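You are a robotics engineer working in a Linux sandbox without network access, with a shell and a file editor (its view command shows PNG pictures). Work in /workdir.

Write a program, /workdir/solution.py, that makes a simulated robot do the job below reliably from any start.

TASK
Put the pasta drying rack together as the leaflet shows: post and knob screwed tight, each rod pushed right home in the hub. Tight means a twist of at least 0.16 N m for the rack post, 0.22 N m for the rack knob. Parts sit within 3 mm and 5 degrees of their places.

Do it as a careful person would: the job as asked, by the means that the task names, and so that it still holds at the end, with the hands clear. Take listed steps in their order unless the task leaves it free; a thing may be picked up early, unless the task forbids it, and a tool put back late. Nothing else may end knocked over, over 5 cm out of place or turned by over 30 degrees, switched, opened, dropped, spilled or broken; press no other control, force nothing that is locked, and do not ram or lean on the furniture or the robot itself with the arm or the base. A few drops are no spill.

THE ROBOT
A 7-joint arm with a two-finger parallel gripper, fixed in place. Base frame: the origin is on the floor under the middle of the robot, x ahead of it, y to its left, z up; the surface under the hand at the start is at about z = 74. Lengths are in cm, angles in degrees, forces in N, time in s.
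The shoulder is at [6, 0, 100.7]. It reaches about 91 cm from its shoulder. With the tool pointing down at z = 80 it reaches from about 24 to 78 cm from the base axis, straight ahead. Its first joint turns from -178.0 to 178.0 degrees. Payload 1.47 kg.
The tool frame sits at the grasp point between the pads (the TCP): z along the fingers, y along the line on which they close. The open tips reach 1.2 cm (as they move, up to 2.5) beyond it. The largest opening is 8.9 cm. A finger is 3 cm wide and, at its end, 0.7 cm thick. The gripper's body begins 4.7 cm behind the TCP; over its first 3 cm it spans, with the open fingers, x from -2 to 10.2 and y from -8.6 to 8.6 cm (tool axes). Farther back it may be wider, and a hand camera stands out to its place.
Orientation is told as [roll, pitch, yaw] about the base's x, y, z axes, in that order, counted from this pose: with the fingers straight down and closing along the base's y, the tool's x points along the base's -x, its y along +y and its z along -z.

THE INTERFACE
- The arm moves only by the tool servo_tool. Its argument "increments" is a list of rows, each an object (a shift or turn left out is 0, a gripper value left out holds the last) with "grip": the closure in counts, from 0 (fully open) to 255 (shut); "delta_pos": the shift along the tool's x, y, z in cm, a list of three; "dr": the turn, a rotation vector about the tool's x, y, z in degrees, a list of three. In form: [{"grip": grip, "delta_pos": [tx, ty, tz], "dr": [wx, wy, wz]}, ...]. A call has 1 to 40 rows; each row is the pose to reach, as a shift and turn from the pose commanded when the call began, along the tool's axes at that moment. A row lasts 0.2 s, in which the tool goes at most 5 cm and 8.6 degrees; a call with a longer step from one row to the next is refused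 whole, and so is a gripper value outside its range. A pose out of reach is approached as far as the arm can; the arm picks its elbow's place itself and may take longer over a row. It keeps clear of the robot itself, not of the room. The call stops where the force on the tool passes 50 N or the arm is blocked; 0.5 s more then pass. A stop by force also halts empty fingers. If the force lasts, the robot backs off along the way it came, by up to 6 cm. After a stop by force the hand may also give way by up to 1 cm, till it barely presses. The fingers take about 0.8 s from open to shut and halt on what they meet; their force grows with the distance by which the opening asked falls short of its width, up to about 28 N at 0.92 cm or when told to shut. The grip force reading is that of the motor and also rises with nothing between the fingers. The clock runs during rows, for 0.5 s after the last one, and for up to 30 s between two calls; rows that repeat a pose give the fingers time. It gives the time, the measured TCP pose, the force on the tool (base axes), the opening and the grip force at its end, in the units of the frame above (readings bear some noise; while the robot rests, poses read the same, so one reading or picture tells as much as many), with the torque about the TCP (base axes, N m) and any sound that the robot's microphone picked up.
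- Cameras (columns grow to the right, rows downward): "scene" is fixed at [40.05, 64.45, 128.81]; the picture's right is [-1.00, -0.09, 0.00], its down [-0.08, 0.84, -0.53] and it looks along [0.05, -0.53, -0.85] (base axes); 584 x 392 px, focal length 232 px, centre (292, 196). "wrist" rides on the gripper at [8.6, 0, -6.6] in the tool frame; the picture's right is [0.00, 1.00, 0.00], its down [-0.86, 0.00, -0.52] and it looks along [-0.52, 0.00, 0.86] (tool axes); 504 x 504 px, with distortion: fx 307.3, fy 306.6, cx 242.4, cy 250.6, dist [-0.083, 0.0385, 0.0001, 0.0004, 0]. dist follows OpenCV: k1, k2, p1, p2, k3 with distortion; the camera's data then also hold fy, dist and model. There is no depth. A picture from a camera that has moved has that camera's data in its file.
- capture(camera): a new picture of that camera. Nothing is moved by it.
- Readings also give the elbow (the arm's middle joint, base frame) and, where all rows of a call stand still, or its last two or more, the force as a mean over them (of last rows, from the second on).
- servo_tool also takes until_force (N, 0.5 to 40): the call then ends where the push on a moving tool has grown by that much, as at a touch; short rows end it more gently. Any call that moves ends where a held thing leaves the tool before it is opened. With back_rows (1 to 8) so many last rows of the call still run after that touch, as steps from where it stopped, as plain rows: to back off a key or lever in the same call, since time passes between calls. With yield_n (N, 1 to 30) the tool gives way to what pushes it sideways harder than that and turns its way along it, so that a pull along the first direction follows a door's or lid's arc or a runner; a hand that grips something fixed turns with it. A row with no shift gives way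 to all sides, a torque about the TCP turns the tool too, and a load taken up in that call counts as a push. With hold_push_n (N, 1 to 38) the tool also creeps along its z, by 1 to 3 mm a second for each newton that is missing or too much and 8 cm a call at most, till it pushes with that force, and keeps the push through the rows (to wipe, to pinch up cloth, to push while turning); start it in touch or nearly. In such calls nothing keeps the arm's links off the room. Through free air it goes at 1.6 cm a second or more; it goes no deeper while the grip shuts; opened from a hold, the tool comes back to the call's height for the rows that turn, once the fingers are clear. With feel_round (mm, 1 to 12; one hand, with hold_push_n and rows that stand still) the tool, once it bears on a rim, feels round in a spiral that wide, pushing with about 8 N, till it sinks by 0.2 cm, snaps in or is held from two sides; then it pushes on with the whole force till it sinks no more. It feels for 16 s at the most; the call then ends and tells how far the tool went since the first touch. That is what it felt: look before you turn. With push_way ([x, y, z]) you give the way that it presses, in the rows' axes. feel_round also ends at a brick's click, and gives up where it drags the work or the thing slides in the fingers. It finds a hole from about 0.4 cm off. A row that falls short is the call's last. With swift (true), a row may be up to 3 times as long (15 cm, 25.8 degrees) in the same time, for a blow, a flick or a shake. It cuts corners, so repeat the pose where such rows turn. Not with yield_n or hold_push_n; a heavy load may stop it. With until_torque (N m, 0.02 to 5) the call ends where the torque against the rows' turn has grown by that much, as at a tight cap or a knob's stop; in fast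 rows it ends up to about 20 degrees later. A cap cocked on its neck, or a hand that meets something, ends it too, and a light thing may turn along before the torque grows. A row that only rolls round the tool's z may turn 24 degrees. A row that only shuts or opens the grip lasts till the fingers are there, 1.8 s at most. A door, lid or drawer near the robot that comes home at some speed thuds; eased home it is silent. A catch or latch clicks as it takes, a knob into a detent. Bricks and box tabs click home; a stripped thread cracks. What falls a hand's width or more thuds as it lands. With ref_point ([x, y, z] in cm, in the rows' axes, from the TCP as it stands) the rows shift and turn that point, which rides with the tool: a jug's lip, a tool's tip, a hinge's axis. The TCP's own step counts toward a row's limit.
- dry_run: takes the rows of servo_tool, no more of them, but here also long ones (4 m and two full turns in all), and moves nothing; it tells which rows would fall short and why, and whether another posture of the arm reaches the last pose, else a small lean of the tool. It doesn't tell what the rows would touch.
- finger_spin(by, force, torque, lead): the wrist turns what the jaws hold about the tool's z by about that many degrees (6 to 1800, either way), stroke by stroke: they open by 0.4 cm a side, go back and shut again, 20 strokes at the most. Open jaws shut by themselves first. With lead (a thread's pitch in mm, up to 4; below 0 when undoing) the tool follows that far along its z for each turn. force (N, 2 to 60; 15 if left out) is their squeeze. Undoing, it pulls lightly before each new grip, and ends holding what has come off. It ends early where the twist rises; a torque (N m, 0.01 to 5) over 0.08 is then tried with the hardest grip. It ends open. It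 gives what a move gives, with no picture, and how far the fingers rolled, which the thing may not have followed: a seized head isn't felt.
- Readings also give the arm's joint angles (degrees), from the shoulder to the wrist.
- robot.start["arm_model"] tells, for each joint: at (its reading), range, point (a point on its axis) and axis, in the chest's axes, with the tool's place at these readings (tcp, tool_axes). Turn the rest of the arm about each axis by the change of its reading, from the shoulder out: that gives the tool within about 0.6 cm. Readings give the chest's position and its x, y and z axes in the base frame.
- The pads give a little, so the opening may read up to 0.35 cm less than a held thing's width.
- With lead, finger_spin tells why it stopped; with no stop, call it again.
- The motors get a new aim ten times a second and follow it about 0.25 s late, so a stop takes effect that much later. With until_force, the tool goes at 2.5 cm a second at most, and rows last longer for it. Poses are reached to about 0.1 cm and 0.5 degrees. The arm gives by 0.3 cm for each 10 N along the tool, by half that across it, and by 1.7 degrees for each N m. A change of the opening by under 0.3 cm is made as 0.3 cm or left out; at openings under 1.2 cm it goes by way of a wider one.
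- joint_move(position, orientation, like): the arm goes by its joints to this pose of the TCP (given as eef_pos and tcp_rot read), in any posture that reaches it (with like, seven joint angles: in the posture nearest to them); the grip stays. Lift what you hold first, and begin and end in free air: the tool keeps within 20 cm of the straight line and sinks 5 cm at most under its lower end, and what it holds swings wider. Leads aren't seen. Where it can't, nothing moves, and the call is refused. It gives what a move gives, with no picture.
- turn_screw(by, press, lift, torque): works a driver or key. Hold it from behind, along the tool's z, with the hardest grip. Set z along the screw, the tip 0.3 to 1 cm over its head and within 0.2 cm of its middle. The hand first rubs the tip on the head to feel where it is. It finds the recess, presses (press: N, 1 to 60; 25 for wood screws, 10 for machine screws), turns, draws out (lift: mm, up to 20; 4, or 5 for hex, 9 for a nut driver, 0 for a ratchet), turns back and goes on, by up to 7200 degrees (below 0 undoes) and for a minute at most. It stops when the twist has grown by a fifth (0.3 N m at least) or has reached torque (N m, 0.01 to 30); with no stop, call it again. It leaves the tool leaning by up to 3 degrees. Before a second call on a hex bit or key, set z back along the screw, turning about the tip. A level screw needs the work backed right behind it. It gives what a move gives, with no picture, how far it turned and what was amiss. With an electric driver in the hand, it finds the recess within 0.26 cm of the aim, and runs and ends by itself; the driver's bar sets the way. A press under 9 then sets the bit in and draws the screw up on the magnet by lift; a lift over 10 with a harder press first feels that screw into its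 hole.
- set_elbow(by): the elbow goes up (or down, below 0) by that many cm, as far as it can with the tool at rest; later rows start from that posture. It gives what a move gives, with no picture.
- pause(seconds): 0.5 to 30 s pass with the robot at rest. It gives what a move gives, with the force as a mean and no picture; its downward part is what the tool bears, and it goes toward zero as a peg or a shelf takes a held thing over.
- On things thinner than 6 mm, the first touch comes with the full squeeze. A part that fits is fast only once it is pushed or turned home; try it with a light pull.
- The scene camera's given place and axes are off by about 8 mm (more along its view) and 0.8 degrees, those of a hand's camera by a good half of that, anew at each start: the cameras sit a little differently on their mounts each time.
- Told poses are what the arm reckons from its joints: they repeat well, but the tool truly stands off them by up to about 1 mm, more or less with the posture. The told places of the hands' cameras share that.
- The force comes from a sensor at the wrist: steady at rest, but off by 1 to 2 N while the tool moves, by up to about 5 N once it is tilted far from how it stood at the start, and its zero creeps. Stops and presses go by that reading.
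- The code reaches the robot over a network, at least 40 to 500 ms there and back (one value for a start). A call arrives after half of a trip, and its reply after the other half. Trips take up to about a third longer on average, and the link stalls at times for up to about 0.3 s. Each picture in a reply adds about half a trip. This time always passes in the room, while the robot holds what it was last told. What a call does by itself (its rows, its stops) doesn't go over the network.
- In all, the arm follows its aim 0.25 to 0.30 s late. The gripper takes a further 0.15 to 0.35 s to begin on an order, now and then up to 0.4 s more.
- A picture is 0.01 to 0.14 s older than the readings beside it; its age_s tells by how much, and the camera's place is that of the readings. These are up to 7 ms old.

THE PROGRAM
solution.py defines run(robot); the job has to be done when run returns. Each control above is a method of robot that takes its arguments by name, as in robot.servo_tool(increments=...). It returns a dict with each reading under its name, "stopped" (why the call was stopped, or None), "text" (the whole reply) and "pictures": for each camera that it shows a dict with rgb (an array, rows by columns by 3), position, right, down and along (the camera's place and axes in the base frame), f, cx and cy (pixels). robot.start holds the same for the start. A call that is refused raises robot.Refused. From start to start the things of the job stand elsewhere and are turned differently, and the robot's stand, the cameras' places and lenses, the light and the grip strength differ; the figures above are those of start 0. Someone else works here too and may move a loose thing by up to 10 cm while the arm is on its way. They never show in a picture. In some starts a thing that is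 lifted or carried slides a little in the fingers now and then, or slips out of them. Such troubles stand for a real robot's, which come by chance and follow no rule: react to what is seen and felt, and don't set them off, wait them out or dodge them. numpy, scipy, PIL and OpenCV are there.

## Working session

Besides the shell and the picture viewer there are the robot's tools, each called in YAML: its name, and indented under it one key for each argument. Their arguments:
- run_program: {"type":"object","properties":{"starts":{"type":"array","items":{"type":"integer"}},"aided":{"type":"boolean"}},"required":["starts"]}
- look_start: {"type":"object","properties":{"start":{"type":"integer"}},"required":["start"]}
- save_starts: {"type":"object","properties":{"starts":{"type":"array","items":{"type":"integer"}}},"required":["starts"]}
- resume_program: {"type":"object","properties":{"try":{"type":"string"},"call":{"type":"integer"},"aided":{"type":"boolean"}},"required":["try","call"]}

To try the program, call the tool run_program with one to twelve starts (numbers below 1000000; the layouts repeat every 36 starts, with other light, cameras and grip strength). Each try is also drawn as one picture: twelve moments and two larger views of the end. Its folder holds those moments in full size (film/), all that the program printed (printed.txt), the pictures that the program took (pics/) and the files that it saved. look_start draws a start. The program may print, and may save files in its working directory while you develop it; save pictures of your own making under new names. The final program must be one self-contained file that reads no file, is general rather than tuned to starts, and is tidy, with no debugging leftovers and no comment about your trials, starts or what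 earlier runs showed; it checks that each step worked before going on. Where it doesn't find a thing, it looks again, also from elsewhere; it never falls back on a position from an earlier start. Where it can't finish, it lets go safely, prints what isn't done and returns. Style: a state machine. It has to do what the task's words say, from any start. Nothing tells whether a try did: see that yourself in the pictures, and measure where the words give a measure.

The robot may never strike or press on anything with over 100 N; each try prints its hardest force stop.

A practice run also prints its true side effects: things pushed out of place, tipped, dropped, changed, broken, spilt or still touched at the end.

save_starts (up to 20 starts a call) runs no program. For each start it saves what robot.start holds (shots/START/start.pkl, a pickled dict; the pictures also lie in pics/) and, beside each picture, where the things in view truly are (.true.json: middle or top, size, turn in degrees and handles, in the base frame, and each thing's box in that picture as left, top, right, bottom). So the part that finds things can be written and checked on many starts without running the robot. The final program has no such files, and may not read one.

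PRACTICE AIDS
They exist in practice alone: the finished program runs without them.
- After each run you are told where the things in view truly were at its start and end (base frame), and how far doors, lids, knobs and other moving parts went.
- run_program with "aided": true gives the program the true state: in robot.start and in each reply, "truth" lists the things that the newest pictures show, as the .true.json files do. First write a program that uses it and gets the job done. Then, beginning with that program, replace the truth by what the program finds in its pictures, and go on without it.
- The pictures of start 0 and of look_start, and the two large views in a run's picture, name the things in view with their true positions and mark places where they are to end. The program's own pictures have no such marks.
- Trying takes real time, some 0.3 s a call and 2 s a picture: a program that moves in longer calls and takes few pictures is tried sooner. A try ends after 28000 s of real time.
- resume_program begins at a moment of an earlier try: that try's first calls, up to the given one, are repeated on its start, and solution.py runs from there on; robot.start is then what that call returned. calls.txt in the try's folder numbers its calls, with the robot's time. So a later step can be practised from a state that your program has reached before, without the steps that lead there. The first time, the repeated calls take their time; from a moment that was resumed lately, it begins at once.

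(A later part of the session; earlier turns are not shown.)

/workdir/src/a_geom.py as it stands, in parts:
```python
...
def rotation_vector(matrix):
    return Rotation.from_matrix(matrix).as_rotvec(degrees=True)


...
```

```bash
cd /workdir && cat src/ex_arm.py && ls src tmp runs && cat tmp/fit0.py && cat tmp/show.py && cat tmp/tab.py
```

```text
import pickle,time
class X:
    def __init__(s,robot):
        s.r=robot
        st=robot.start if 'arm_model' in robot.start else MODEL
        print('model in start:', 'arm_model' in robot.start)
        s.k=Kinematics(st); s.truth=None
        s.take(robot.start if 'eef_pos' in robot.start else robot.pause(seconds=0.5)); s.aim=s.pose
    def take(s,o,say=None):
        s.o=o
        s.pose=Pose(o['eef_pos'],Rotation.from_euler('xyz',o['tcp_rot'],degrees=True).as_matrix()@TOOL_DOWN); s.q=np.array(o['joint angles'])
        if say or o['stopped']:
            print(say,'|',' | '.join(l for l in o['text'].split('\n') if not l.startswith(('chest','elbow','joints allow','truth'))).replace('contact_force','F').replace('wrist_torque','T').replace('finger_','').replace('joint angles','q'))
        return o
    def solve(s,P):
        az=bearing(P.p-s.k.shoulder)
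        seeds=np.array([[az,10,0,100,a,b,c] for a,b in((0,70),(0,-40),(80,60),(-80,60),(150,60),(-150,60)) for c in(-120,0,120)],float)
        q,ok=s.k.inverse(np.tile(P.p,(len(seeds),1)),np.tile(P.R,(len(seeds),1,1)),seeds)
        q=q[ok]; 
        if not len(q): return None
        return q[np.argmin(abs(q[:,2])*2+abs(q[:,4])*.5+abs(q[:,6])*.2)]
    def jm(s,P,say=None,q=None):
        q=s.solve(P) if q is None else q
        o=s.take(s.r.joint_move(position=P.p.tolist(),orientation=Rotation.from_matrix(P.R@TOOL_DOWN).as_euler('xyz',degrees=True).tolist(),like=q.tolist()),say)
        if say: print('   wanted',np.round(q,1))
        s.aim=P; return o
    def rows(s,poses,say=None,grip=None,**kw):
        inc=[dict(delta_pos=s.aim.local(P.p).tolist(),dr=rotation_vector(s.aim.R.T@P.R).tolist(),**({} if grip is None else {'grip':grip})) for P in poses]
        o=s.take(s.r.servo_tool(increments=inc,**kw),say)
        s.aim=poses[-1] if not(o['stopped'] or 'hold_push_n' in kw) else Pose(s.pose.p,poses[-1].R if poses[-1].gap_to(s.pose)[1]<1.5 else s.pose.R)
        return o
    def go(s,P,say=None,step=3,turn=8,**kw): return s.rows(s.aim.steps_to(P,step,turn),say,**kw)
    def grip(s,gap,say=None): return s.take(s.r.servo_tool(increments=[{'grip':int(np.clip(round((8.92-gap)/.0351),0,255))}]),say)
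    def rest(s,say): return s.take(s.r.pause(seconds=0.5),say)
    def shot(s,name=None,cam='wrist',show=()):
        o=s.r.capture(camera=cam); pic=o['pictures'][cam]; s.truth=o.get('truth')
        if name: pickle.dump(dict(pic=pic,p=s.pose.p,R=s.pose.R,aim=(s.aim.p,s.aim.R),q=s.q,gap=s.o['finger_gap'],truth=s.truth),open(name+'.pkl','wb'))
        for t in s.truth or []:
            if t['name'].split()[-1] in show: print('     ',t['name'],t['centre'],t['yaw'],t['tilt'],{k:v for k,v in t.items() if k not in('name','centre','yaw','tilt','size','foot_top_z')})
        return pic
MODEL= {'arm_model': {'at': [53.64, -9.38, 0.12, 112.94, -0.01, 76.46, -126.29], 'range': [[-175.0, 175.0], [-116.0, 118.0], [-175.0, 175.0], [-3.0, 181.0], [-175.0, 175.0], [-95.0, 178.0], [-175.0, 175.0]], 'point': [[6.0, 0.0, 0.0], [6.0, 0.0, 0.0], [3.17, -3.85, 28.91], [6.23, 0.33, 29.76], [26.98, 28.65, 29.27], [26.98, 28.65, 29.27], [31.48, 34.78, 19.57]], 'axis': [[0.0, 0.0, 1.0], [-0.8053, 0.5928, 0.0], [-0.0967, -0.1313, 0.9866], [-0.8066, 0.5911, -0.0004], [0.5747, 0.7841, -0.2344], [-0.8066, 0.5911, -0.0005], [0.0002, -0.0006, -1.0]], 'slides': [False, False, False, False, False, False, False], 'tcp': [31.48, 34.77, 4.59], 'tool_axes': [[-1.0, -0.0011, -0.0002], [-0.0011, 1.0, -0.0006], [0.0002, -0.0006, -1.0]]}, 'chest position': [0.01, -0.01, 100.68]}
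runs:
002_start1
004_start1
005_start15
006_start20
007_start20
008_start20
009_start20
010_start20
011_start20
012_start20
013_start20
014_start14
014_start16
014_start18
014_start21
014_start23
014_start3
014_start30
014_start5
014_start6
014_start7
014_start8
014_start9

src:
a_geom.py
ex1.py
ex10.py
ex11.py
ex2.py
ex3.py
ex4.py
ex5.py
ex6.py
ex7.py
ex8.py
ex9.py
ex_arm.py
lib0.py

tmp:
a.png
an5.py
an5b.py
b.png
cam.py
fit0.py
m_scene0.png
m_scene1.png
m_scene2.png
m_wrist0.png
m_wrist1.png
m_wrist2.png
mont.py
ortho_scene.py
show.py
tab.py
import pickle,numpy as np,cv2,glob,sys
from scipy.spatial.transform import Rotation as Rot
from scipy.optimize import least_squares
from scipy.ndimage import map_coordinates, gaussian_filter1d
def unit(v): v=np.asarray(v,float); return v/np.linalg.norm(v,axis=-1,keepdims=True)
def rotv(v): return Rot.from_rotvec(np.asarray(v,float),degrees=True).as_matrix()
def frame(z,x=(1,0.1,0.05)):
    z=unit(z); x=np.asarray(x,float); x=unit(x-z*(x@z)); return np.column_stack([x,np.cross(z,x),z])
CT=Rot.from_matrix(np.column_stack([[0,1,0],[-0.856,0,-0.517],[-0.517,0,0.856]])).as_matrix()
class V:
    def __init__(s,f,mode):
        d=pickle.load(open(f,'rb')); w=d['pic']; s.w=w; s.name=f.split('/')[-1]
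        s.rgb=w['rgb'].astype(np.float32)
        if mode=='cam':
            s.c=np.array(w['position']); s.C=Rot.from_matrix(np.column_stack([w['right'],w['down'],w['along']])).as_matrix()
        else:
            s.c=d['p']+d['R']@[8.7,0,-6.55]; s.C=d['R']@CT
        dark=(s.rgb.max(2)<75)&(np.ptp(s.rgb,axis=2)<14); dark[:270]=0
        dark=cv2.morphologyEx(dark.astype(np.uint8),cv2.MORPH_OPEN,np.ones((9,9))); dark[478:]=1
        s.mask=cv2.dilate(dark,np.ones((11,11)))
    def pose(s,d): return s.c+s.C@d[:3], s.C@rotv(d[3:6])
    def proj(s,P,d):
        c,C=s.pose(d); q=(P-c)@C; x,y=q[:,0]/q[:,2],q[:,1]/q[:,2]; k1,k2,p1,p2,_=s.w['dist']; r=x*x+y*y; g=1+k1*r+k2*r*r
        return np.column_stack([s.w['f']*(x*g+2*p1*x*y+p2*(r+2*x*x))+s.w['cx'],s.w['fy']*(y*g+p1*(r+2*y*y)+2*p2*x*y)+s.w['cy']])
def cham(r,h,c,top): return [(r,h-c),(r-.3*c,h-.3*c),(r-c,h)] if top else [(r-c,h),(r-.3*c,h+.3*c),(r,h+c)]
SH=dict(
 foot=(lambda a:[(0,0)]+cham(9,0,.15,0)+cham(9,a[0],a[1],1)+[(0,a[0])],[3.5,.15]),
 stud=(lambda a:[(0,3.5),(a[0],3.5),(a[0],a[1]),(0,a[1])],[.4,5.0]),
 hub=(lambda a:[(0,0)]+cham(4.2,0,.12,0)+cham(4.2,a[0],.12,1)+[(a[1],a[0])]+cham(a[1],4.4,.12,1)+[(0,4.4)],[2.4,2.0]),
 knob=(lambda a:[(0,0)]+cham(a[0],0,.1,0)+[(a[0],a[1])]+cham(1.7,a[1],a[2],0)+cham(1.7,3.6,a[2],1)+[(0,3.6)],[1.2,1.4,.6]),
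 post=(lambda a:[(0,0)]+cham(1.5,0,.1,0)+cham(1.5,a[0],.1,1)+[(a[1],a[0])]+cham(a[1],a[2],.08,1)+[(.4,a[2]),(.4,23.6),(0,23.6)],[18,.7,22.4]))
def pts(prof,idx):
    i,t,a=idx; prof=np.array(prof); rh=prof[i]*(1-t[:,None])+prof[np.minimum(i+1,len(prof)-1)]*t[:,None]
    return np.column_stack([rh[:,0]*np.cos(a),rh[:,0]*np.sin(a),rh[:,1]])
def outline(prof,p,R,v,d):
    prof=np.array(prof); c=R.T@(v.pose(d)[0]-p); rho=np.hypot(c[0],c[1]); az=np.arctan2(c[1],c[0])
    e=np.diff(prof,axis=0); n=unit(np.column_stack([e[:,1],-e[:,0]]))
    I,T,A,Tn=[],[],[],[]; ds=np.linalg.norm(c)/307*4
    for i in range(1,len(prof)-1):
        if e[i-1,0]*e[i,1]-e[i-1,1]*e[i,0]<=0: continue
        r,h=prof[i]; a=np.linspace(0,2*np.pi,max(12,int(6.28*r/ds)),endpoint=False)
        f=[m[0]*(rho*np.cos(a-az)-r)+m[1]*(c[2]-h) for m in (n[i-1],n[i])]
        for x in a[f[0]*f[1]<0]: I.append(i);T.append(0);A.append(x);Tn.append([-np.sin(x),np.cos(x),0,*(n[i-1]+n[i])])
    for i in range(len(e)):
        if abs(n[i,0])<1e-6: continue
        k=(prof[i,0]-n[i,1]*(c[2]-prof[i,1])/n[i,0])/rho; m=int(np.linalg.norm(e[i])/ds)
        if abs(k)>=1: continue
        for x in (az+np.arccos(k),az-np.arccos(k)):
            for t in (np.arange(m)+.5)/max(m,1): I.append(i);T.append(t);A.append(x);Tn.append([e[i,0]*np.cos(x),e[i,0]*np.sin(x),e[i,1],*n[i]])
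    idx=[np.array(I),np.array(T,float),np.array(A)]; Tn=np.array(Tn); P=pts(prof,idx)@R.T+p
    u=v.proj(P,d); t=unit(v.proj(P+.01*unit(Tn[:,:3])@R.T,d)-u); N=np.column_stack([t[:,1],-t[:,0]])
    o=np.column_stack([Tn[:,3]*np.cos(idx[2]),Tn[:,3]*np.sin(idx[2]),Tn[:,4]])
    N*=np.sign(((v.proj(P+.01*o@R.T,d)-u)*N).sum(1))[:,None]
    m=np.zeros((504,504),np.uint8); a=np.linspace(0,6.283,48)
    rings=[v.proj(np.column_stack([r*np.cos(a),r*np.sin(a),a*0+h])@R.T+p,d) for r,h in prof]
    for x,y in zip(rings,rings[1:]): cv2.fillConvexPoly(m,cv2.convexHull(np.clip(np.round(np.vstack([x,y])),-3000,3000).astype(np.int32)),1)
    q=np.round(u+2.5*N).astype(int); ok=(q>8).all(1)&(q<495).all(1)&((P-v.c)@v.C[:,2]>3); q=np.clip(q,0,503)
    ok&=(m[q[:,1],q[:,0]]==0)&(v.mask[q[:,1],q[:,0]]==0)
    return [x[ok] for x in idx],u[ok],N[ok]
def edges(v,u,N,L):
    s=np.arange(-L-2,L+2.01,.5); Q=(u[:,None]+s[None,:,None]*N[:,None]).astype(np.float32); T=np.column_stack([N[:,1],-N[:,0]])[:,None].astype(np.float32)
    pr=sum(cv2.remap(v.rgb,Q+k*T,None,cv2.INTER_CUBIC) for k in(-1,0,1))/3
    g=np.linalg.norm(gaussian_filter1d(pr,1.4,axis=1,order=1),axis=2)*2
    k=np.argmax((g*np.exp(-.5*(s/L)**2))[:,4:-4],1)+4; r=np.arange(len(k))
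    a,b,c=g[r,k-1],g[r,k],g[r,k+1]; off=s[k]+.5*np.clip(.5*(a-c)/np.minimum(a-2*b+c,-1e-6),-1,1)
    return u+off[:,None]*N, np.clip(b/25,0,1)
if __name__=='__main__':
  for mode in ('tcp','cam'):
    vs=[V('runs/004_start1/'+n+'.pkl',mode) for n in 'foot hub hub2 knob knob2 post g0 leaf1'.split()]
    ax=np.array([np.cos(np.radians(-46)),np.sin(np.radians(-46)),0])
    par=dict(d=np.zeros(6),foot=[44.7,4.],hub=[48.3,-16.4],knob=[35.3,-18.9],post=[65.4,-8.6,-46],zb=[74.9],**{'s'+k:SH[k][1] for k in SH})
    keys=list(par); sp=np.cumsum([len(par[k]) for k in keys])[:-1]; x0=np.concatenate([par[k] for k in keys]); x=x0.copy()
    def un(x): return dict(zip(keys,np.split(x,sp)))
    def pose(k,P):
        if k in('foot','stud'): return np.r_[P['foot'],74],np.eye(3)
        if k=='post':
            a=np.radians(P[k][2]); ax=np.array([np.cos(a),np.sin(a),0]); return np.r_[P[k][:2],75.5]-11.8*ax,frame(ax,[0,0,1])
        return np.r_[P[k],P['zb']],np.eye(3)
    for L in (12,8,5,3,2,2):
        P=un(x); obs=[]
        for v in vs:
            for k in SH:
                idx,u,N=outline(SH[k][0](P['s'+k]),*pose(k,P),v,P['d'])
                if len(u)>3: obs.append((v,k,idx,N,*edges(v,u,N,L)))
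        def res(x,split=False):
            P=un(x); out=[]
            for v,k,idx,N,e,w in obs:
                p,R=pose(k,P); out.append(w*((v.proj(pts(SH[k][0](P['s'+k]),idx)@R.T+p,P['d'])-e)*N).sum(1))
            return out if split else np.concatenate(out+[(x-x0)*.5])
        r=least_squares(res,x,loss='cauchy',f_scale=max(.5,L/5),max_nfev=15); x=r.x
    print(mode,np.median(abs(r.fun)),{k:np.round(v,3).tolist() for k,v in un(x).items()})
    ims={v.name:cv2.resize(v.w['rgb'][:,:,::-1],None,fx=2,fy=2) for v in vs}
    print([(o[0].name[:-4],o[1],round(float(np.median(rr)),2),round(float(np.median(abs(rr))),2)) for o,rr in zip(obs,res(x,True))])
import sys,pickle,cv2,numpy as np
# usage: show.py out cols scale files...
out,cols,sc=sys.argv[1],int(sys.argv[2]),float(sys.argv[3])
ims=[]
for f in sys.argv[4:]:
    crop=None
    if ':' in f:
        f,c=f.split(':'); crop=[int(x) for x in c.split(',')]
    if f.endswith('.pkl'):
        d=pickle.load(open(f,'rb')); im=(d['pic'] if 'pic' in d else d)['rgb'][:,:,::-1].copy()
    else: im=cv2.imread(f)
    if crop: im=im[crop[1]:crop[3],crop[0]:crop[2]]
    im=cv2.resize(im,None,fx=sc,fy=sc,interpolation=cv2.INTER_CUBIC if sc>1 else cv2.INTER_AREA)
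    cv2.putText(im,f.split('/')[-1][:-4],(4,14),0,0.45,(0,0,255),1)
    ims.append(im)
h=max(i.shape[0] for i in ims); w=max(i.shape[1] for i in ims)
ims=[cv2.copyMakeBorder(i,0,h-i.shape[0],0,w-i.shape[1],0) for i in ims]
while len(ims)%cols: ims.append(ims[0]*0)
cv2.imwrite(out,np.vstack([np.hstack(ims[i:i+cols]) for i in range(0,len(ims),cols)]))
import pickle,json,glob,numpy as np,os
for s in range(36):
    if not os.path.exists(f'shots/{s}'): continue
    st=pickle.load(open(f'shots/{s}/start.pkl','rb'))
    th={}
    for c in ('scene','wrist'):
        for t in json.load(open(f'shots/{s}/pics/000_{c}.true.json'))['things']:
            th[(t['name'],tuple(t['centre']))]=t
    print('==',s,st['eef_pos'],st['tcp_rot'],st['joint angles'],'chest',st['chest position'],'cam',st['pictures']['scene']['position'],st['pictures']['scene']['f'],st['pictures']['scene']['rgb'].shape,st['pictures']['wrist']['f'],st['pictures']['wrist']['rgb'].shape)
    nr=0
    for k,t in sorted(th.items()):
        if t['name']=='drying rod':
            nr+=1
            if nr>1: continue
        print('   ',t['name'],t['centre'],t['size'],t['yaw'],t['tilt'],t['foot_top_z'],{a:b for a,b in t.items() if a not in('name','centre','size','yaw','tilt','foot_top_z','box')})
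    print('    rods',nr)
```

```bash
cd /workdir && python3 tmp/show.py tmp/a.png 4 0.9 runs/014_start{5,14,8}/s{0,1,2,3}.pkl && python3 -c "
import pickle
d=pickle.load(open('runs/014_start5/s1.pkl','rb'))
print(d['pic'].keys()); print({k:v for k,v in d['pic'].items() if k!='rgb'})
for t in d['truth']: print(t)
st=pickle.load(open('shots/5/start.pkl','rb')); print(st.keys()); print(st['text'])
"; python3 -c "import numpy,scipy,cv2;print(numpy.__version__,scipy.__version__,cv2.__version__)"; python3 --version
```

```text
dict_keys(['position', 'right', 'down', 'along', 'f', 'cx', 'cy', 'fy', 'dist', 'model', 'age_s', 'rgb'])
{'position': array([ 53.74,  -6.2 , 127.21]), 'right': array([ 0.002 , -1.    , -0.0029]), 'down': array([-0.9995, -0.002 , -0.0332]), 'along': array([ 0.0332,  0.003 , -0.9994]), 'f': 307.3, 'cx': 242.4, 'cy': 250.6, 'fy': 306.6, 'dist': array([-0.083 ,  0.0385,  0.0001,  0.0004,  0.    ]), 'model': 'radial', 'age_s': 0.02}
{'name': 'marble foot', 'centre': [63.6, 1.6, 76.5], 'size': [18.0, 18.0, 5.0], 'yaw': 7.0, 'tilt': 0, 'foot_top_z': [74.0, 79.0]}
{'name': 'rack hub', 'centre': [50.4, -16.3, 77.1], 'size': [8.4, 8.4, 4.4], 'yaw': 42.0, 'tilt': 0, 'foot_top_z': [74.9, 79.3]}
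{'name': 'drying rod', 'centre': [50.8, 50.7, 76.6], 'size': [1.0, 1.0, 17.0], 'yaw': 85.0, 'tilt': 90, 'foot_top_z': [76.0, 77.2]}
{'name': 'drying rod', 'centre': [50.5, 46.7, 76.6], 'size': [1.0, 1.0, 17.0], 'yaw': 85.0, 'tilt': 90, 'foot_top_z': [76.0, 77.2]}
{'name': 'drying rod', 'centre': [50.1, 42.8, 76.6], 'size': [1.0, 1.0, 17.0], 'yaw': 85.0, 'tilt': 90, 'foot_top_z': [76.0, 77.2]}
{'name': 'drying rod', 'centre': [49.8, 38.8, 76.6], 'size': [1.0, 1.0, 17.0], 'yaw': 85.0, 'tilt': 90, 'foot_top_z': [76.0, 77.2]}
{'name': 'drying rod', 'centre': [49.5, 34.8, 76.6], 'size': [1.0, 1.0, 17.0], 'yaw': 85.0, 'tilt': 90, 'foot_top_z': [76.0, 77.2]}
{'name': 'drying rod', 'centre': [49.1, 30.8, 76.6], 'size': [1.0, 1.0, 17.0], 'yaw': 85.0, 'tilt': 90, 'foot_top_z': [76.0, 77.2]}
{'name': 'rack post', 'centre': [64.0, -10.4, 75.5], 'size': [3.0, 3.0, 23.6], 'yaw': 69.0, 'tilt': 90, 'foot_top_z': [73.4, 77.6]}
{'name': 'rack knob', 'centre': [40.4, -26.7, 76.7], 'size': [3.4, 3.4, 3.6], 'yaw': 56.0, 'tilt': 0, 'foot_top_z': [74.9, 78.5]}
dict_keys(['stopped', 'text', 'time_s', 'eef_pos', 'tcp_rot', 'contact_force', 'wrist_torque', 'finger_gap', 'finger_force', 'joint angles', 'elbow', 'chest position', 'chest axes', 'pictures', 'arm_model'])
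time_s: 0.0
eef_pos: [38.86, -4.85, 108.39]
tcp_rot: [0.0, 0.0, 0.1]
contact_force: [0.0, 0.0, 0.0]
wrist_torque: [0.0, 0.0, 0.0]
finger_gap: 8.88
finger_force: 0.1
joint angles: [-81.8, -50.6, 45.0, 121.7, 33.5, 97.5, 135.5]
elbow: [6.8, 20.6, 122.08]
chest position: [0.0, 0.01, 100.71]
chest axes: [[1.0, 0.0004, 0.0], [-0.0004, 1.0, 0.0], [0.0, 0.0, 1.0]]
2.3.5 1.16.1 4.12.0
Python 3.13.15
```

View /workdir/tmp/a.png

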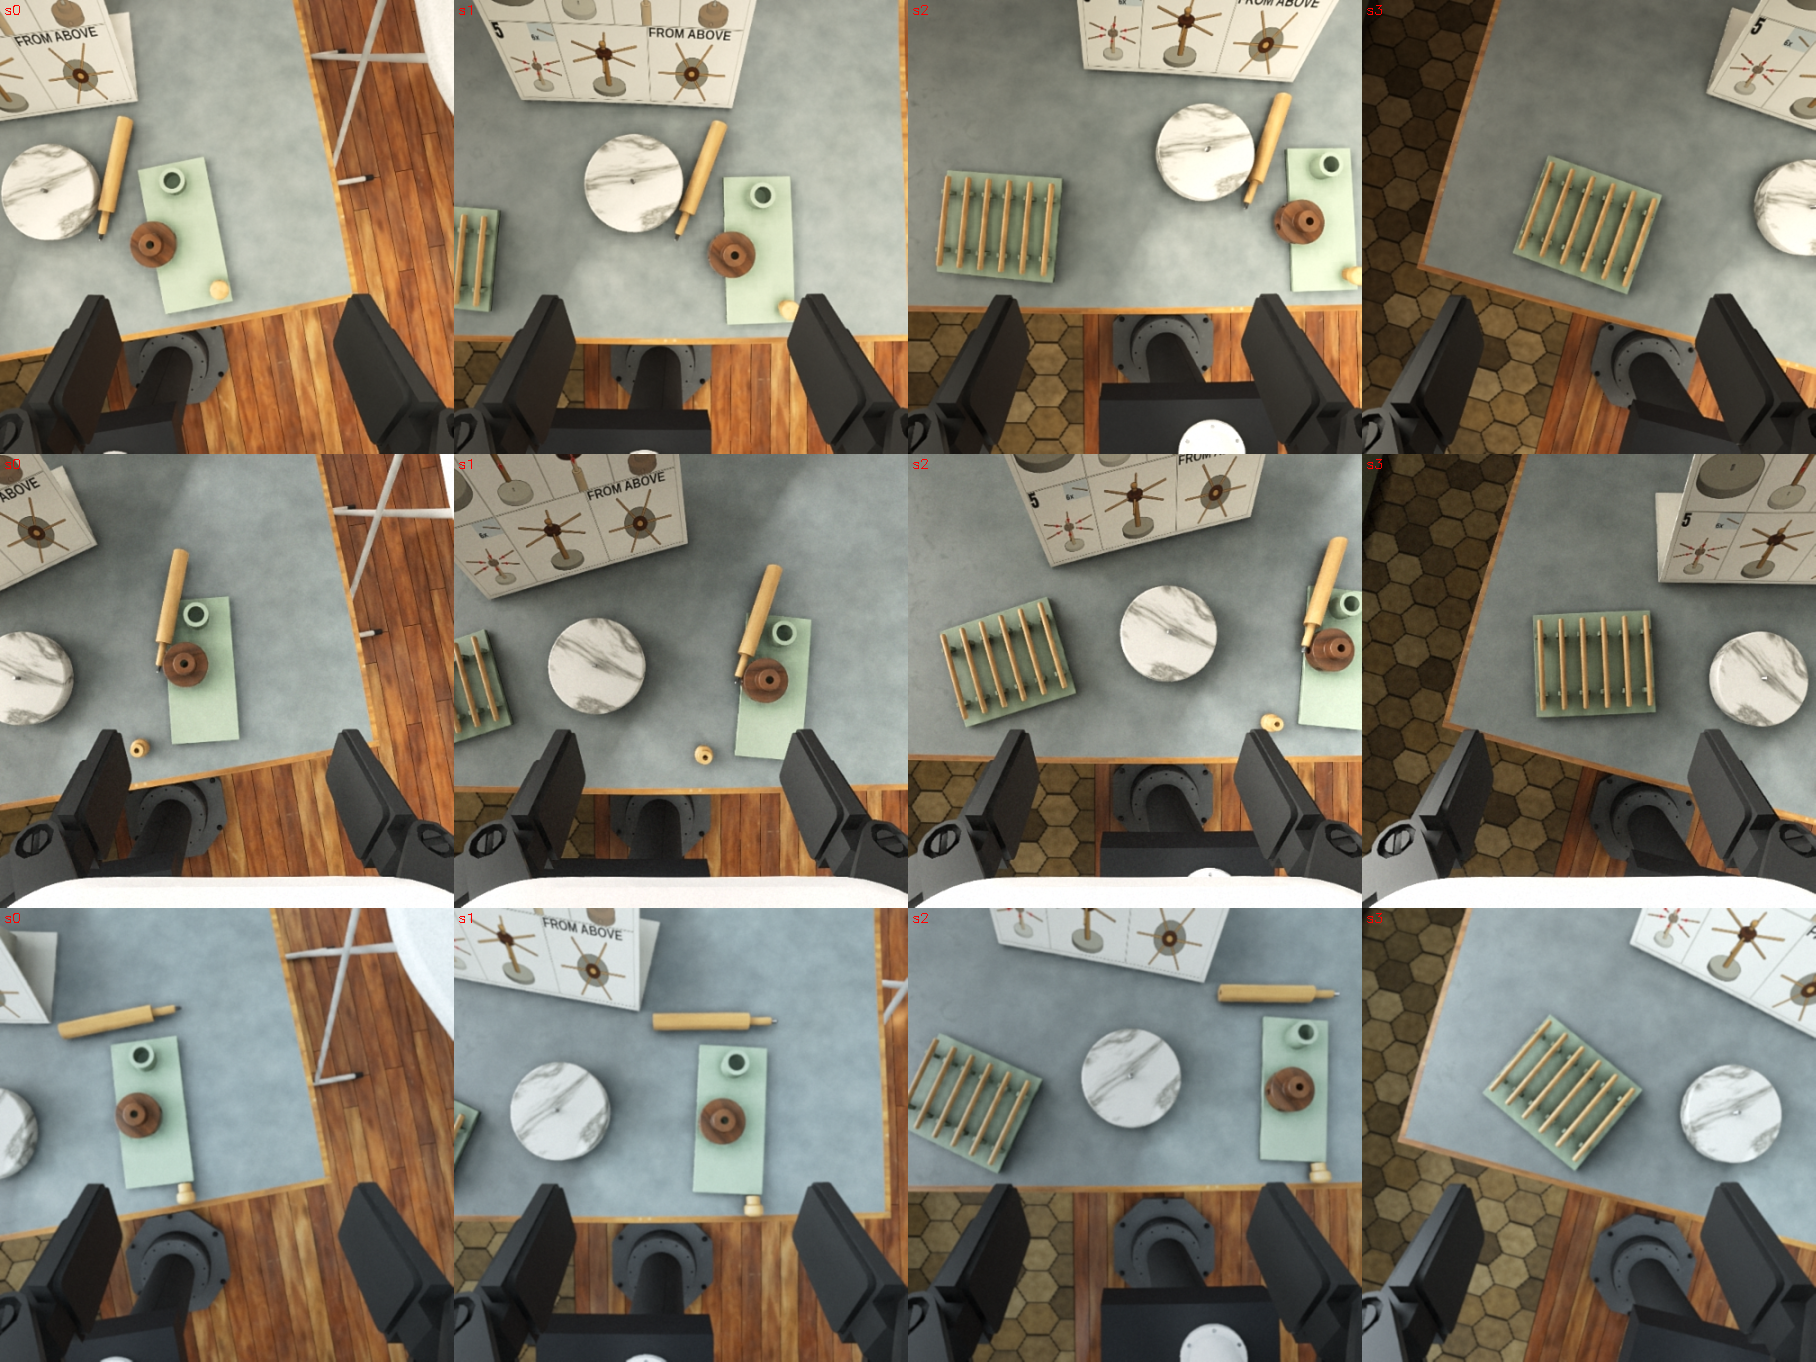

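```bash
cd /workdir && cat > tmp/col.py <<'E'
import sys,pickle,glob,numpy as np,cv2
sys.path.insert(0,'src')
from a_geom import *
np.set_printoptions(precision=2,suppress=True,linewidth=200)
def proj(w,P):
    C=np.column_stack([w['right'],w['down'],w['along']]); q=(np.atleast_2d(P)-w['position'])@C
    x,y=q[:,0]/q[:,2],q[:,1]/q[:,2]; k1,k2,*_=w['dist']; r=x*x+y*y; g=1+k1*r+k2*r*r
    return np.column_stack([w['f']*x*g+w['cx'],w['fy']*y*g+w['cy']])
def feat(c): c=np.log(np.asarray(c,float)+4); return np.array([c[0]-c[2],c[1]-(c[0]+c[2])/2,c.mean()])
for d in sorted(glob.glob('runs/014_start*')):
    print(d)
    M=[];T=[]
    for i in range(4):
        D=pickle.load(open(f'{d}/s{i}.pkl','rb')); w=D['pic']; rgb=w['rgb']
        C=np.column_stack([w['right'],w['down'],w['along']])
        M.append(np.r_[(w['position']-D['p'])@D['R'], rotation_vector(D['R'].T@C)])
        tab=np.median(rgb[60:300,100:400].reshape(-1,3),0); T.append(feat(tab))
        if i!=1: continue
        s='   tab %s'%tab
        for t in D['truth']:
            off={'marble foot':[4,0,1],'rack hub':[3,0,.3],'rack post':[0,0,1],'rack knob':[0,0.8,1]}.get(t['name'])
            if off is None: continue
            u=proj(w,np.array(t['centre'])+off)[0].astype(int)
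            if (u<5).any() or (u>498).any(): continue
            c=np.median(rgb[u[1]-2:u[1]+3,u[0]-2:u[0]+3].reshape(-1,3),0); s+=' %s %s'%(t['name'].split()[1],feat(c)-feat(tab))
        print(s)
    print('   mount',np.mean(M,0),np.std(M,0),'tabs',np.array(T).T.round(2).tolist())
E
python3 tmp/col.py
```

```text
runs/014_start14
   tab [121. 125. 115.] foot [ 0.05 -0.04  0.47] hub [ 0.6  -0.08 -0.32] post [0.58 0.06 0.33] knob [0.4  0.04 0.48]
   mount [  8.67   0.07  -6.53 -24.42 -24.46  87.53] [0.01 0.06 0.05 0.06 0.03 0.04] tabs [[0.01, 0.05, 0.05, 0.06], [0.04, 0.06, 0.05, 0.06], [5.05, 4.82, 4.88, 4.73]]
runs/014_start16
   tab [164. 178. 171.] foot [ 0.08 -0.02  0.13] hub [ 0.72 -0.05 -0.62] post [0.54 0.08 0.07] knob [0.24 0.   0.25]
   mount [  8.64  -0.04  -6.49 -24.45 -24.42  87.59] [0.02 0.01 0.03 0.03 0.03 0.04] tabs [[-0.07, -0.04, -0.03, -0.02], [0.05, 0.06, 0.06, 0.06], [5.1, 5.16, 4.98, 4.88]]
runs/014_start18
   tab [164. 173. 167.] foot [ 0.09 -0.01  0.21] hub [ 0.75 -0.04 -0.56] post [0.52 0.08 0.16] knob [ 0.06 -0.01 -0.87]
   mount [  8.57   0.05  -6.59 -24.41 -24.37  87.54] [0.02 0.01 0.03 0.06 0.03 0.05] tabs [[-0.02, -0.02, 0.15, 0.03], [0.04, 0.04, 0.05, 0.05], [5.1, 5.15, 5.2, 5.05]]
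runs/014_start21
   tab [156. 163. 160.] foot [ 0.02 -0.02  0.33] hub [ 0.56 -0.05 -0.73] post [0.54 0.07 0.09] knob [0.36 0.05 0.27]
   mount [  8.67   0.04  -6.55 -24.34 -24.43  87.52] [0.01 0.07 0.02 0.06 0.04 0.07] tabs [[-0.03, -0.02, -0.08, -0.09], [0.03, 0.03, 0.02, 0.03], [4.85, 5.1, 5.29, 5.15]]
runs/014_start23
   tab [149. 154. 143.] foot [ 0.   -0.04  0.33] hub [ 0.75 -0.06 -1.05] post [ 0.81  0.07 -0.45] knob [-0.04  0.01 -2.3 ]
   mount [  8.59   0.05  -6.59 -24.4  -24.35  87.58] [0.   0.02 0.01 0.1  0.02 0.02] tabs [[-0.03, 0.04, -0.01, -0.02], [0.04, 0.05, 0.04, 0.03], [4.75, 5.03, 5.02, 4.87]]
runs/014_start3
   tab [180. 188. 179.] foot [ 0.03 -0.03  0.17] hub [ 0.79 -0.03 -0.56] post [0.28 0.03 0.13] knob [0.15 0.   0.21]
   mount [  8.58   0.09  -6.55 -24.4  -24.43  87.45] [0.02 0.01 0.03 0.04 0.04 0.02] tabs [[-0.02, 0.01, -0.03, -0.01], [0.04, 0.05, 0.05, 0.04], [5.31, 5.23, 5.08, 4.97]]
runs/014_start30
   tab [127. 138. 142.] foot [ 0.08 -0.01  0.36] hub [ 0.42 -0.06 -0.95] post [0.65 0.09 0.1 ] knob [0.56 0.07 0.21]
   mount [  8.66  -0.02  -6.53 -24.35 -24.47  87.66] [0.02 0.03 0.02 0.03 0.03 0.03] tabs [[-0.11, -0.11, -0.1, -0.1], [0.03, 0.03, 0.02, 0.02], [4.89, 4.94, 5.07, 5.01]]
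runs/014_start5
   tab [175. 177. 162.] foot [ 0.04 -0.02  0.28] hub [ 0.66 -0.04 -0.48] post [ 0.67  0.09 -0.05] knob [0.49 0.07 0.11]
   mount [  8.66   0.06  -6.54 -24.26 -24.38  87.61] [0.01 0.05 0.03 0.04 0.06 0.07] tabs [[0.07, 0.08, 0.09, 0.11], [0.05, 0.05, 0.06, 0.06], [5.2, 5.17, 4.96, 4.77]]
runs/014_start6
   tab [129.5 134.  129. ] foot [ 0.04 -0.02  0.45] hub [ 0.58 -0.05 -0.93] post [ 0.75  0.07 -0.15] knob [0.58 0.08 0.21]
   mount [  8.65  -0.06  -6.56 -24.43 -24.38  87.62] [0.01 0.04 0.02 0.03 0.04 0.06] tabs [[-0.02, 0.0, -0.02, -0.03], [0.03, 0.04, 0.04, 0.04], [4.86, 4.9, 4.94, 5.07]]
runs/014_start7
   tab [123. 126. 116.] foot [ 0.03 -0.04  0.44] hub [ 0.85 -0.08 -0.72] post [0.78 0.09 0.01] knob [0.63 0.1  0.12]
   mount [  8.65   0.08  -6.53 -24.52 -24.42  87.6 ] [0.01 0.03 0.02 0.04 0.07 0.05] tabs [[0.03, 0.06, 0.04, 0.05], [0.04, 0.05, 0.04, 0.05], [5.05, 4.83, 4.91, 4.96]]
runs/014_start8
   tab [146. 164. 166.] foot [ 0.1  -0.04  0.25] hub [ 0.75 -0.07 -0.52] post [0.69 0.08 0.06] knob [0.4  0.02 0.24]
   mount [  8.54   0.05  -6.6  -24.34 -24.48  87.55] [0.01 0.01 0.03 0.04 0.02 0.04] tabs [[-0.13, -0.13, -0.12, -0.09], [0.04, 0.05, 0.05, 0.04], [5.14, 5.09, 4.92, 5.05]]
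runs/014_start9
   tab [171. 190. 191.] foot [ 0.08 -0.04  0.27] hub [ 0.54 -0.05 -0.58] post [0.49 0.06 0.15] knob [0.33 0.03 0.24]
   mount [  8.65  -0.02  -6.55 -24.37 -24.37  87.65] [0.01 0.03 0.01 0.04 0.02 0.04] tabs [[-0.09, -0.11, -0.1, -0.09], [0.04, 0.05, 0.05, 0.04], [5.27, 5.24, 5.18, 5.09]]
```

```bash
cd /workdir && ls runs/011_start20/*.pkl runs/010_start20/*.pkl runs/007_start20/*.pkl runs/004_start1/*.pkl | tr '\n' ' '; python3 tmp/show.py tmp/a.png 4 0.9 runs/011_start20/{rodpre,rodshut,rod2,rod04}.pkl runs/010_start20/{hubshut,hubover,knobshut,knobover}.pkl
```

```text
runs/004_start1/foot.pkl runs/004_start1/g0.pkl runs/004_start1/g100.pkl runs/004_start1/g150.pkl runs/004_start1/g200.pkl runs/004_start1/g230.pkl runs/004_start1/g255.pkl runs/004_start1/g50.pkl runs/004_start1/hub.pkl runs/004_start1/hub2.pkl runs/004_start1/knob.pkl runs/004_start1/knob2.pkl runs/004_start1/leaf0.pkl runs/004_start1/leaf1.pkl runs/004_start1/post.pkl runs/007_start20/low.pkl runs/007_start20/open.pkl runs/007_start20/open2.pkl runs/007_start20/over.pkl runs/010_start20/hublow.pkl runs/010_start20/hubon.pkl runs/010_start20/hubover.pkl runs/010_start20/hubpre.pkl runs/010_start20/hubshut.pkl runs/010_start20/knoblow.pkl runs/010_start20/knobon.pkl runs/010_start20/knobover.pkl runs/010_start20/knobshut.pkl runs/011_start20/in11.pkl runs/011_start20/in15.pkl runs/011_start20/in16.pkl runs/011_start20/in17.pkl runs/011_start20/in18.pkl runs/011_start20/in19.pkl runs/011_start20/in3.pkl runs/011_start20/in7.pkl runs/011_start20/knobon.pkl runs/011_start20/rod04.pkl runs/011_start20/rod2.pkl runs/011_start20/rodpre.pkl runs/011_start20/rodshut.pkl 
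```

View /workdir/tmp/a.png

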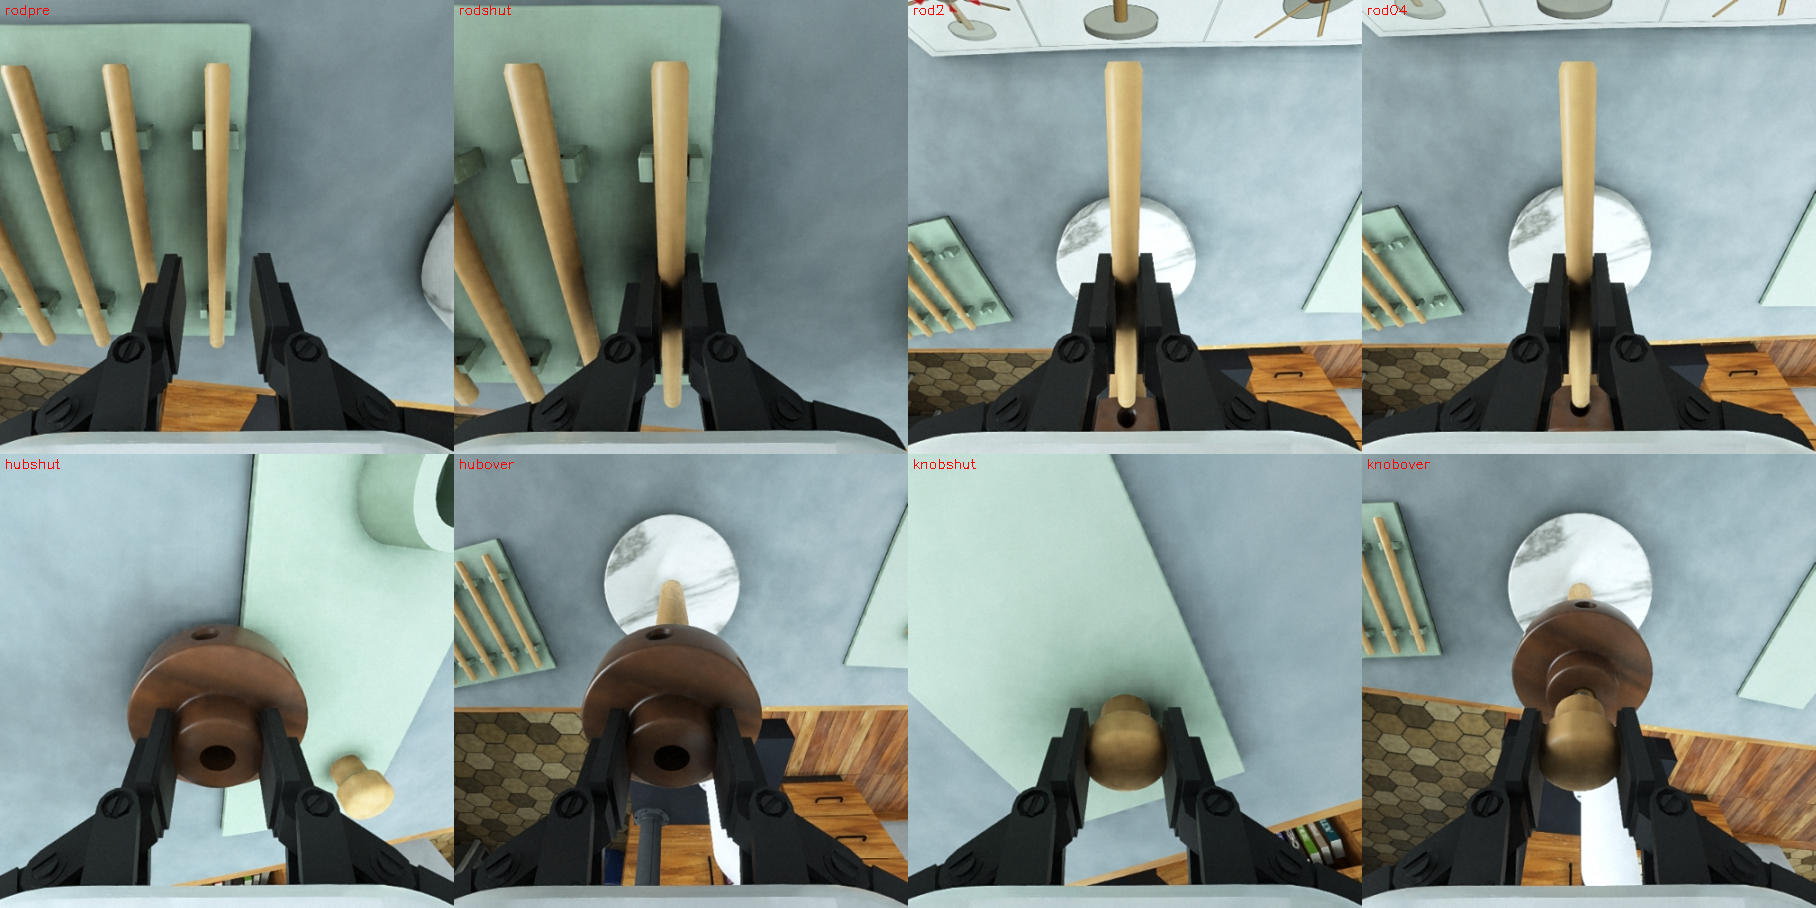

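```bash
cd /workdir && cat > tmp/knobs.py <<'E'
exec(open('tmp/col.py').read().split("for d in sorted")[0])
cols=[]
for d in sorted(glob.glob('runs/014_start*')):
    tr={}
    Ds=[pickle.load(open(f'{d}/s{i}.pkl','rb')) for i in range(4)]
    for D in Ds:
        for t in D['truth']: tr[t['name']]=t
    col=[]
    for D in Ds[:3]:
        u=proj(D['pic'],tr['rack knob']['centre'])[0].astype(int)
        im=cv2.copyMakeBorder(D['pic']['rgb'][:,:,::-1],300,300,300,300,0)
        c=cv2.resize(im[u[1]+270:u[1]+330,u[0]+270:u[0]+330],None,fx=2.5,fy=2.5,interpolation=cv2.INTER_CUBIC)
        cv2.putText(c,d[14:],(3,14),0,.5,(0,0,255),1); col.append(c)
    cols.append(np.vstack(col)); print(d,list(tr), tr.get('assembly leaflet'))
cv2.imwrite('tmp/a.png',np.hstack(cols))
E
python3 tmp/knobs.py | tail -3; grep -il leaf shots/*/pics/*.true.json | wc -l; python3 -c "
import json
for t in json.load(open('shots/5/pics/000_scene.true.json'))['things']:
    if t['name']!='drying rod': print(t)"
```

```text
runs/014_start7 ['marble foot', 'rack hub', 'drying rod', 'rack post', 'rack knob', 'hub board', 'rod board'] None
runs/014_start8 ['marble foot', 'rack hub', 'drying rod', 'rack post', 'rack knob', 'hub board', 'rod board'] None
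runs/014_start9 ['marble foot', 'rack hub', 'drying rod', 'rack post', 'rack knob', 'hub board', 'rod board'] None
10
{'name': 'marble foot', 'centre': [63.6, 1.6, 76.5], 'size': [18.0, 18.0, 5.0], 'yaw': 7.0, 'tilt': 0, 'foot_top_z': [74.0, 79.0], 'box': [257, 207, 310, 250]}
{'name': 'rack hub', 'centre': [50.4, -16.3, 77.1], 'size': [8.4, 8.4, 4.4], 'yaw': 42.0, 'tilt': 0, 'foot_top_z': [74.9, 79.3], 'box': [250, 268, 283, 302]}
{'name': 'rack post', 'centre': [64.0, -10.4, 75.5], 'size': [3.0, 3.0, 23.6], 'yaw': 69.0, 'tilt': 90, 'foot_top_z': [73.4, 77.6], 'box': [262, 243, 341, 258]}
{'name': 'rack knob', 'centre': [40.4, -26.7, 76.7], 'size': [3.4, 3.4, 3.6], 'yaw': 56.0, 'tilt': 0, 'foot_top_z': [74.9, 78.5], 'box': [231, 332, 249, 353]}
{'name': 'hub board', 'centre': [51.2, -22.0, 75.9], 'size': [13.0, 28.0, 3.9], 'yaw': -89.0, 'tilt': 0, 'foot_top_z': [74.0, 77.9], 'box': [216, 263, 340, 366]}
```

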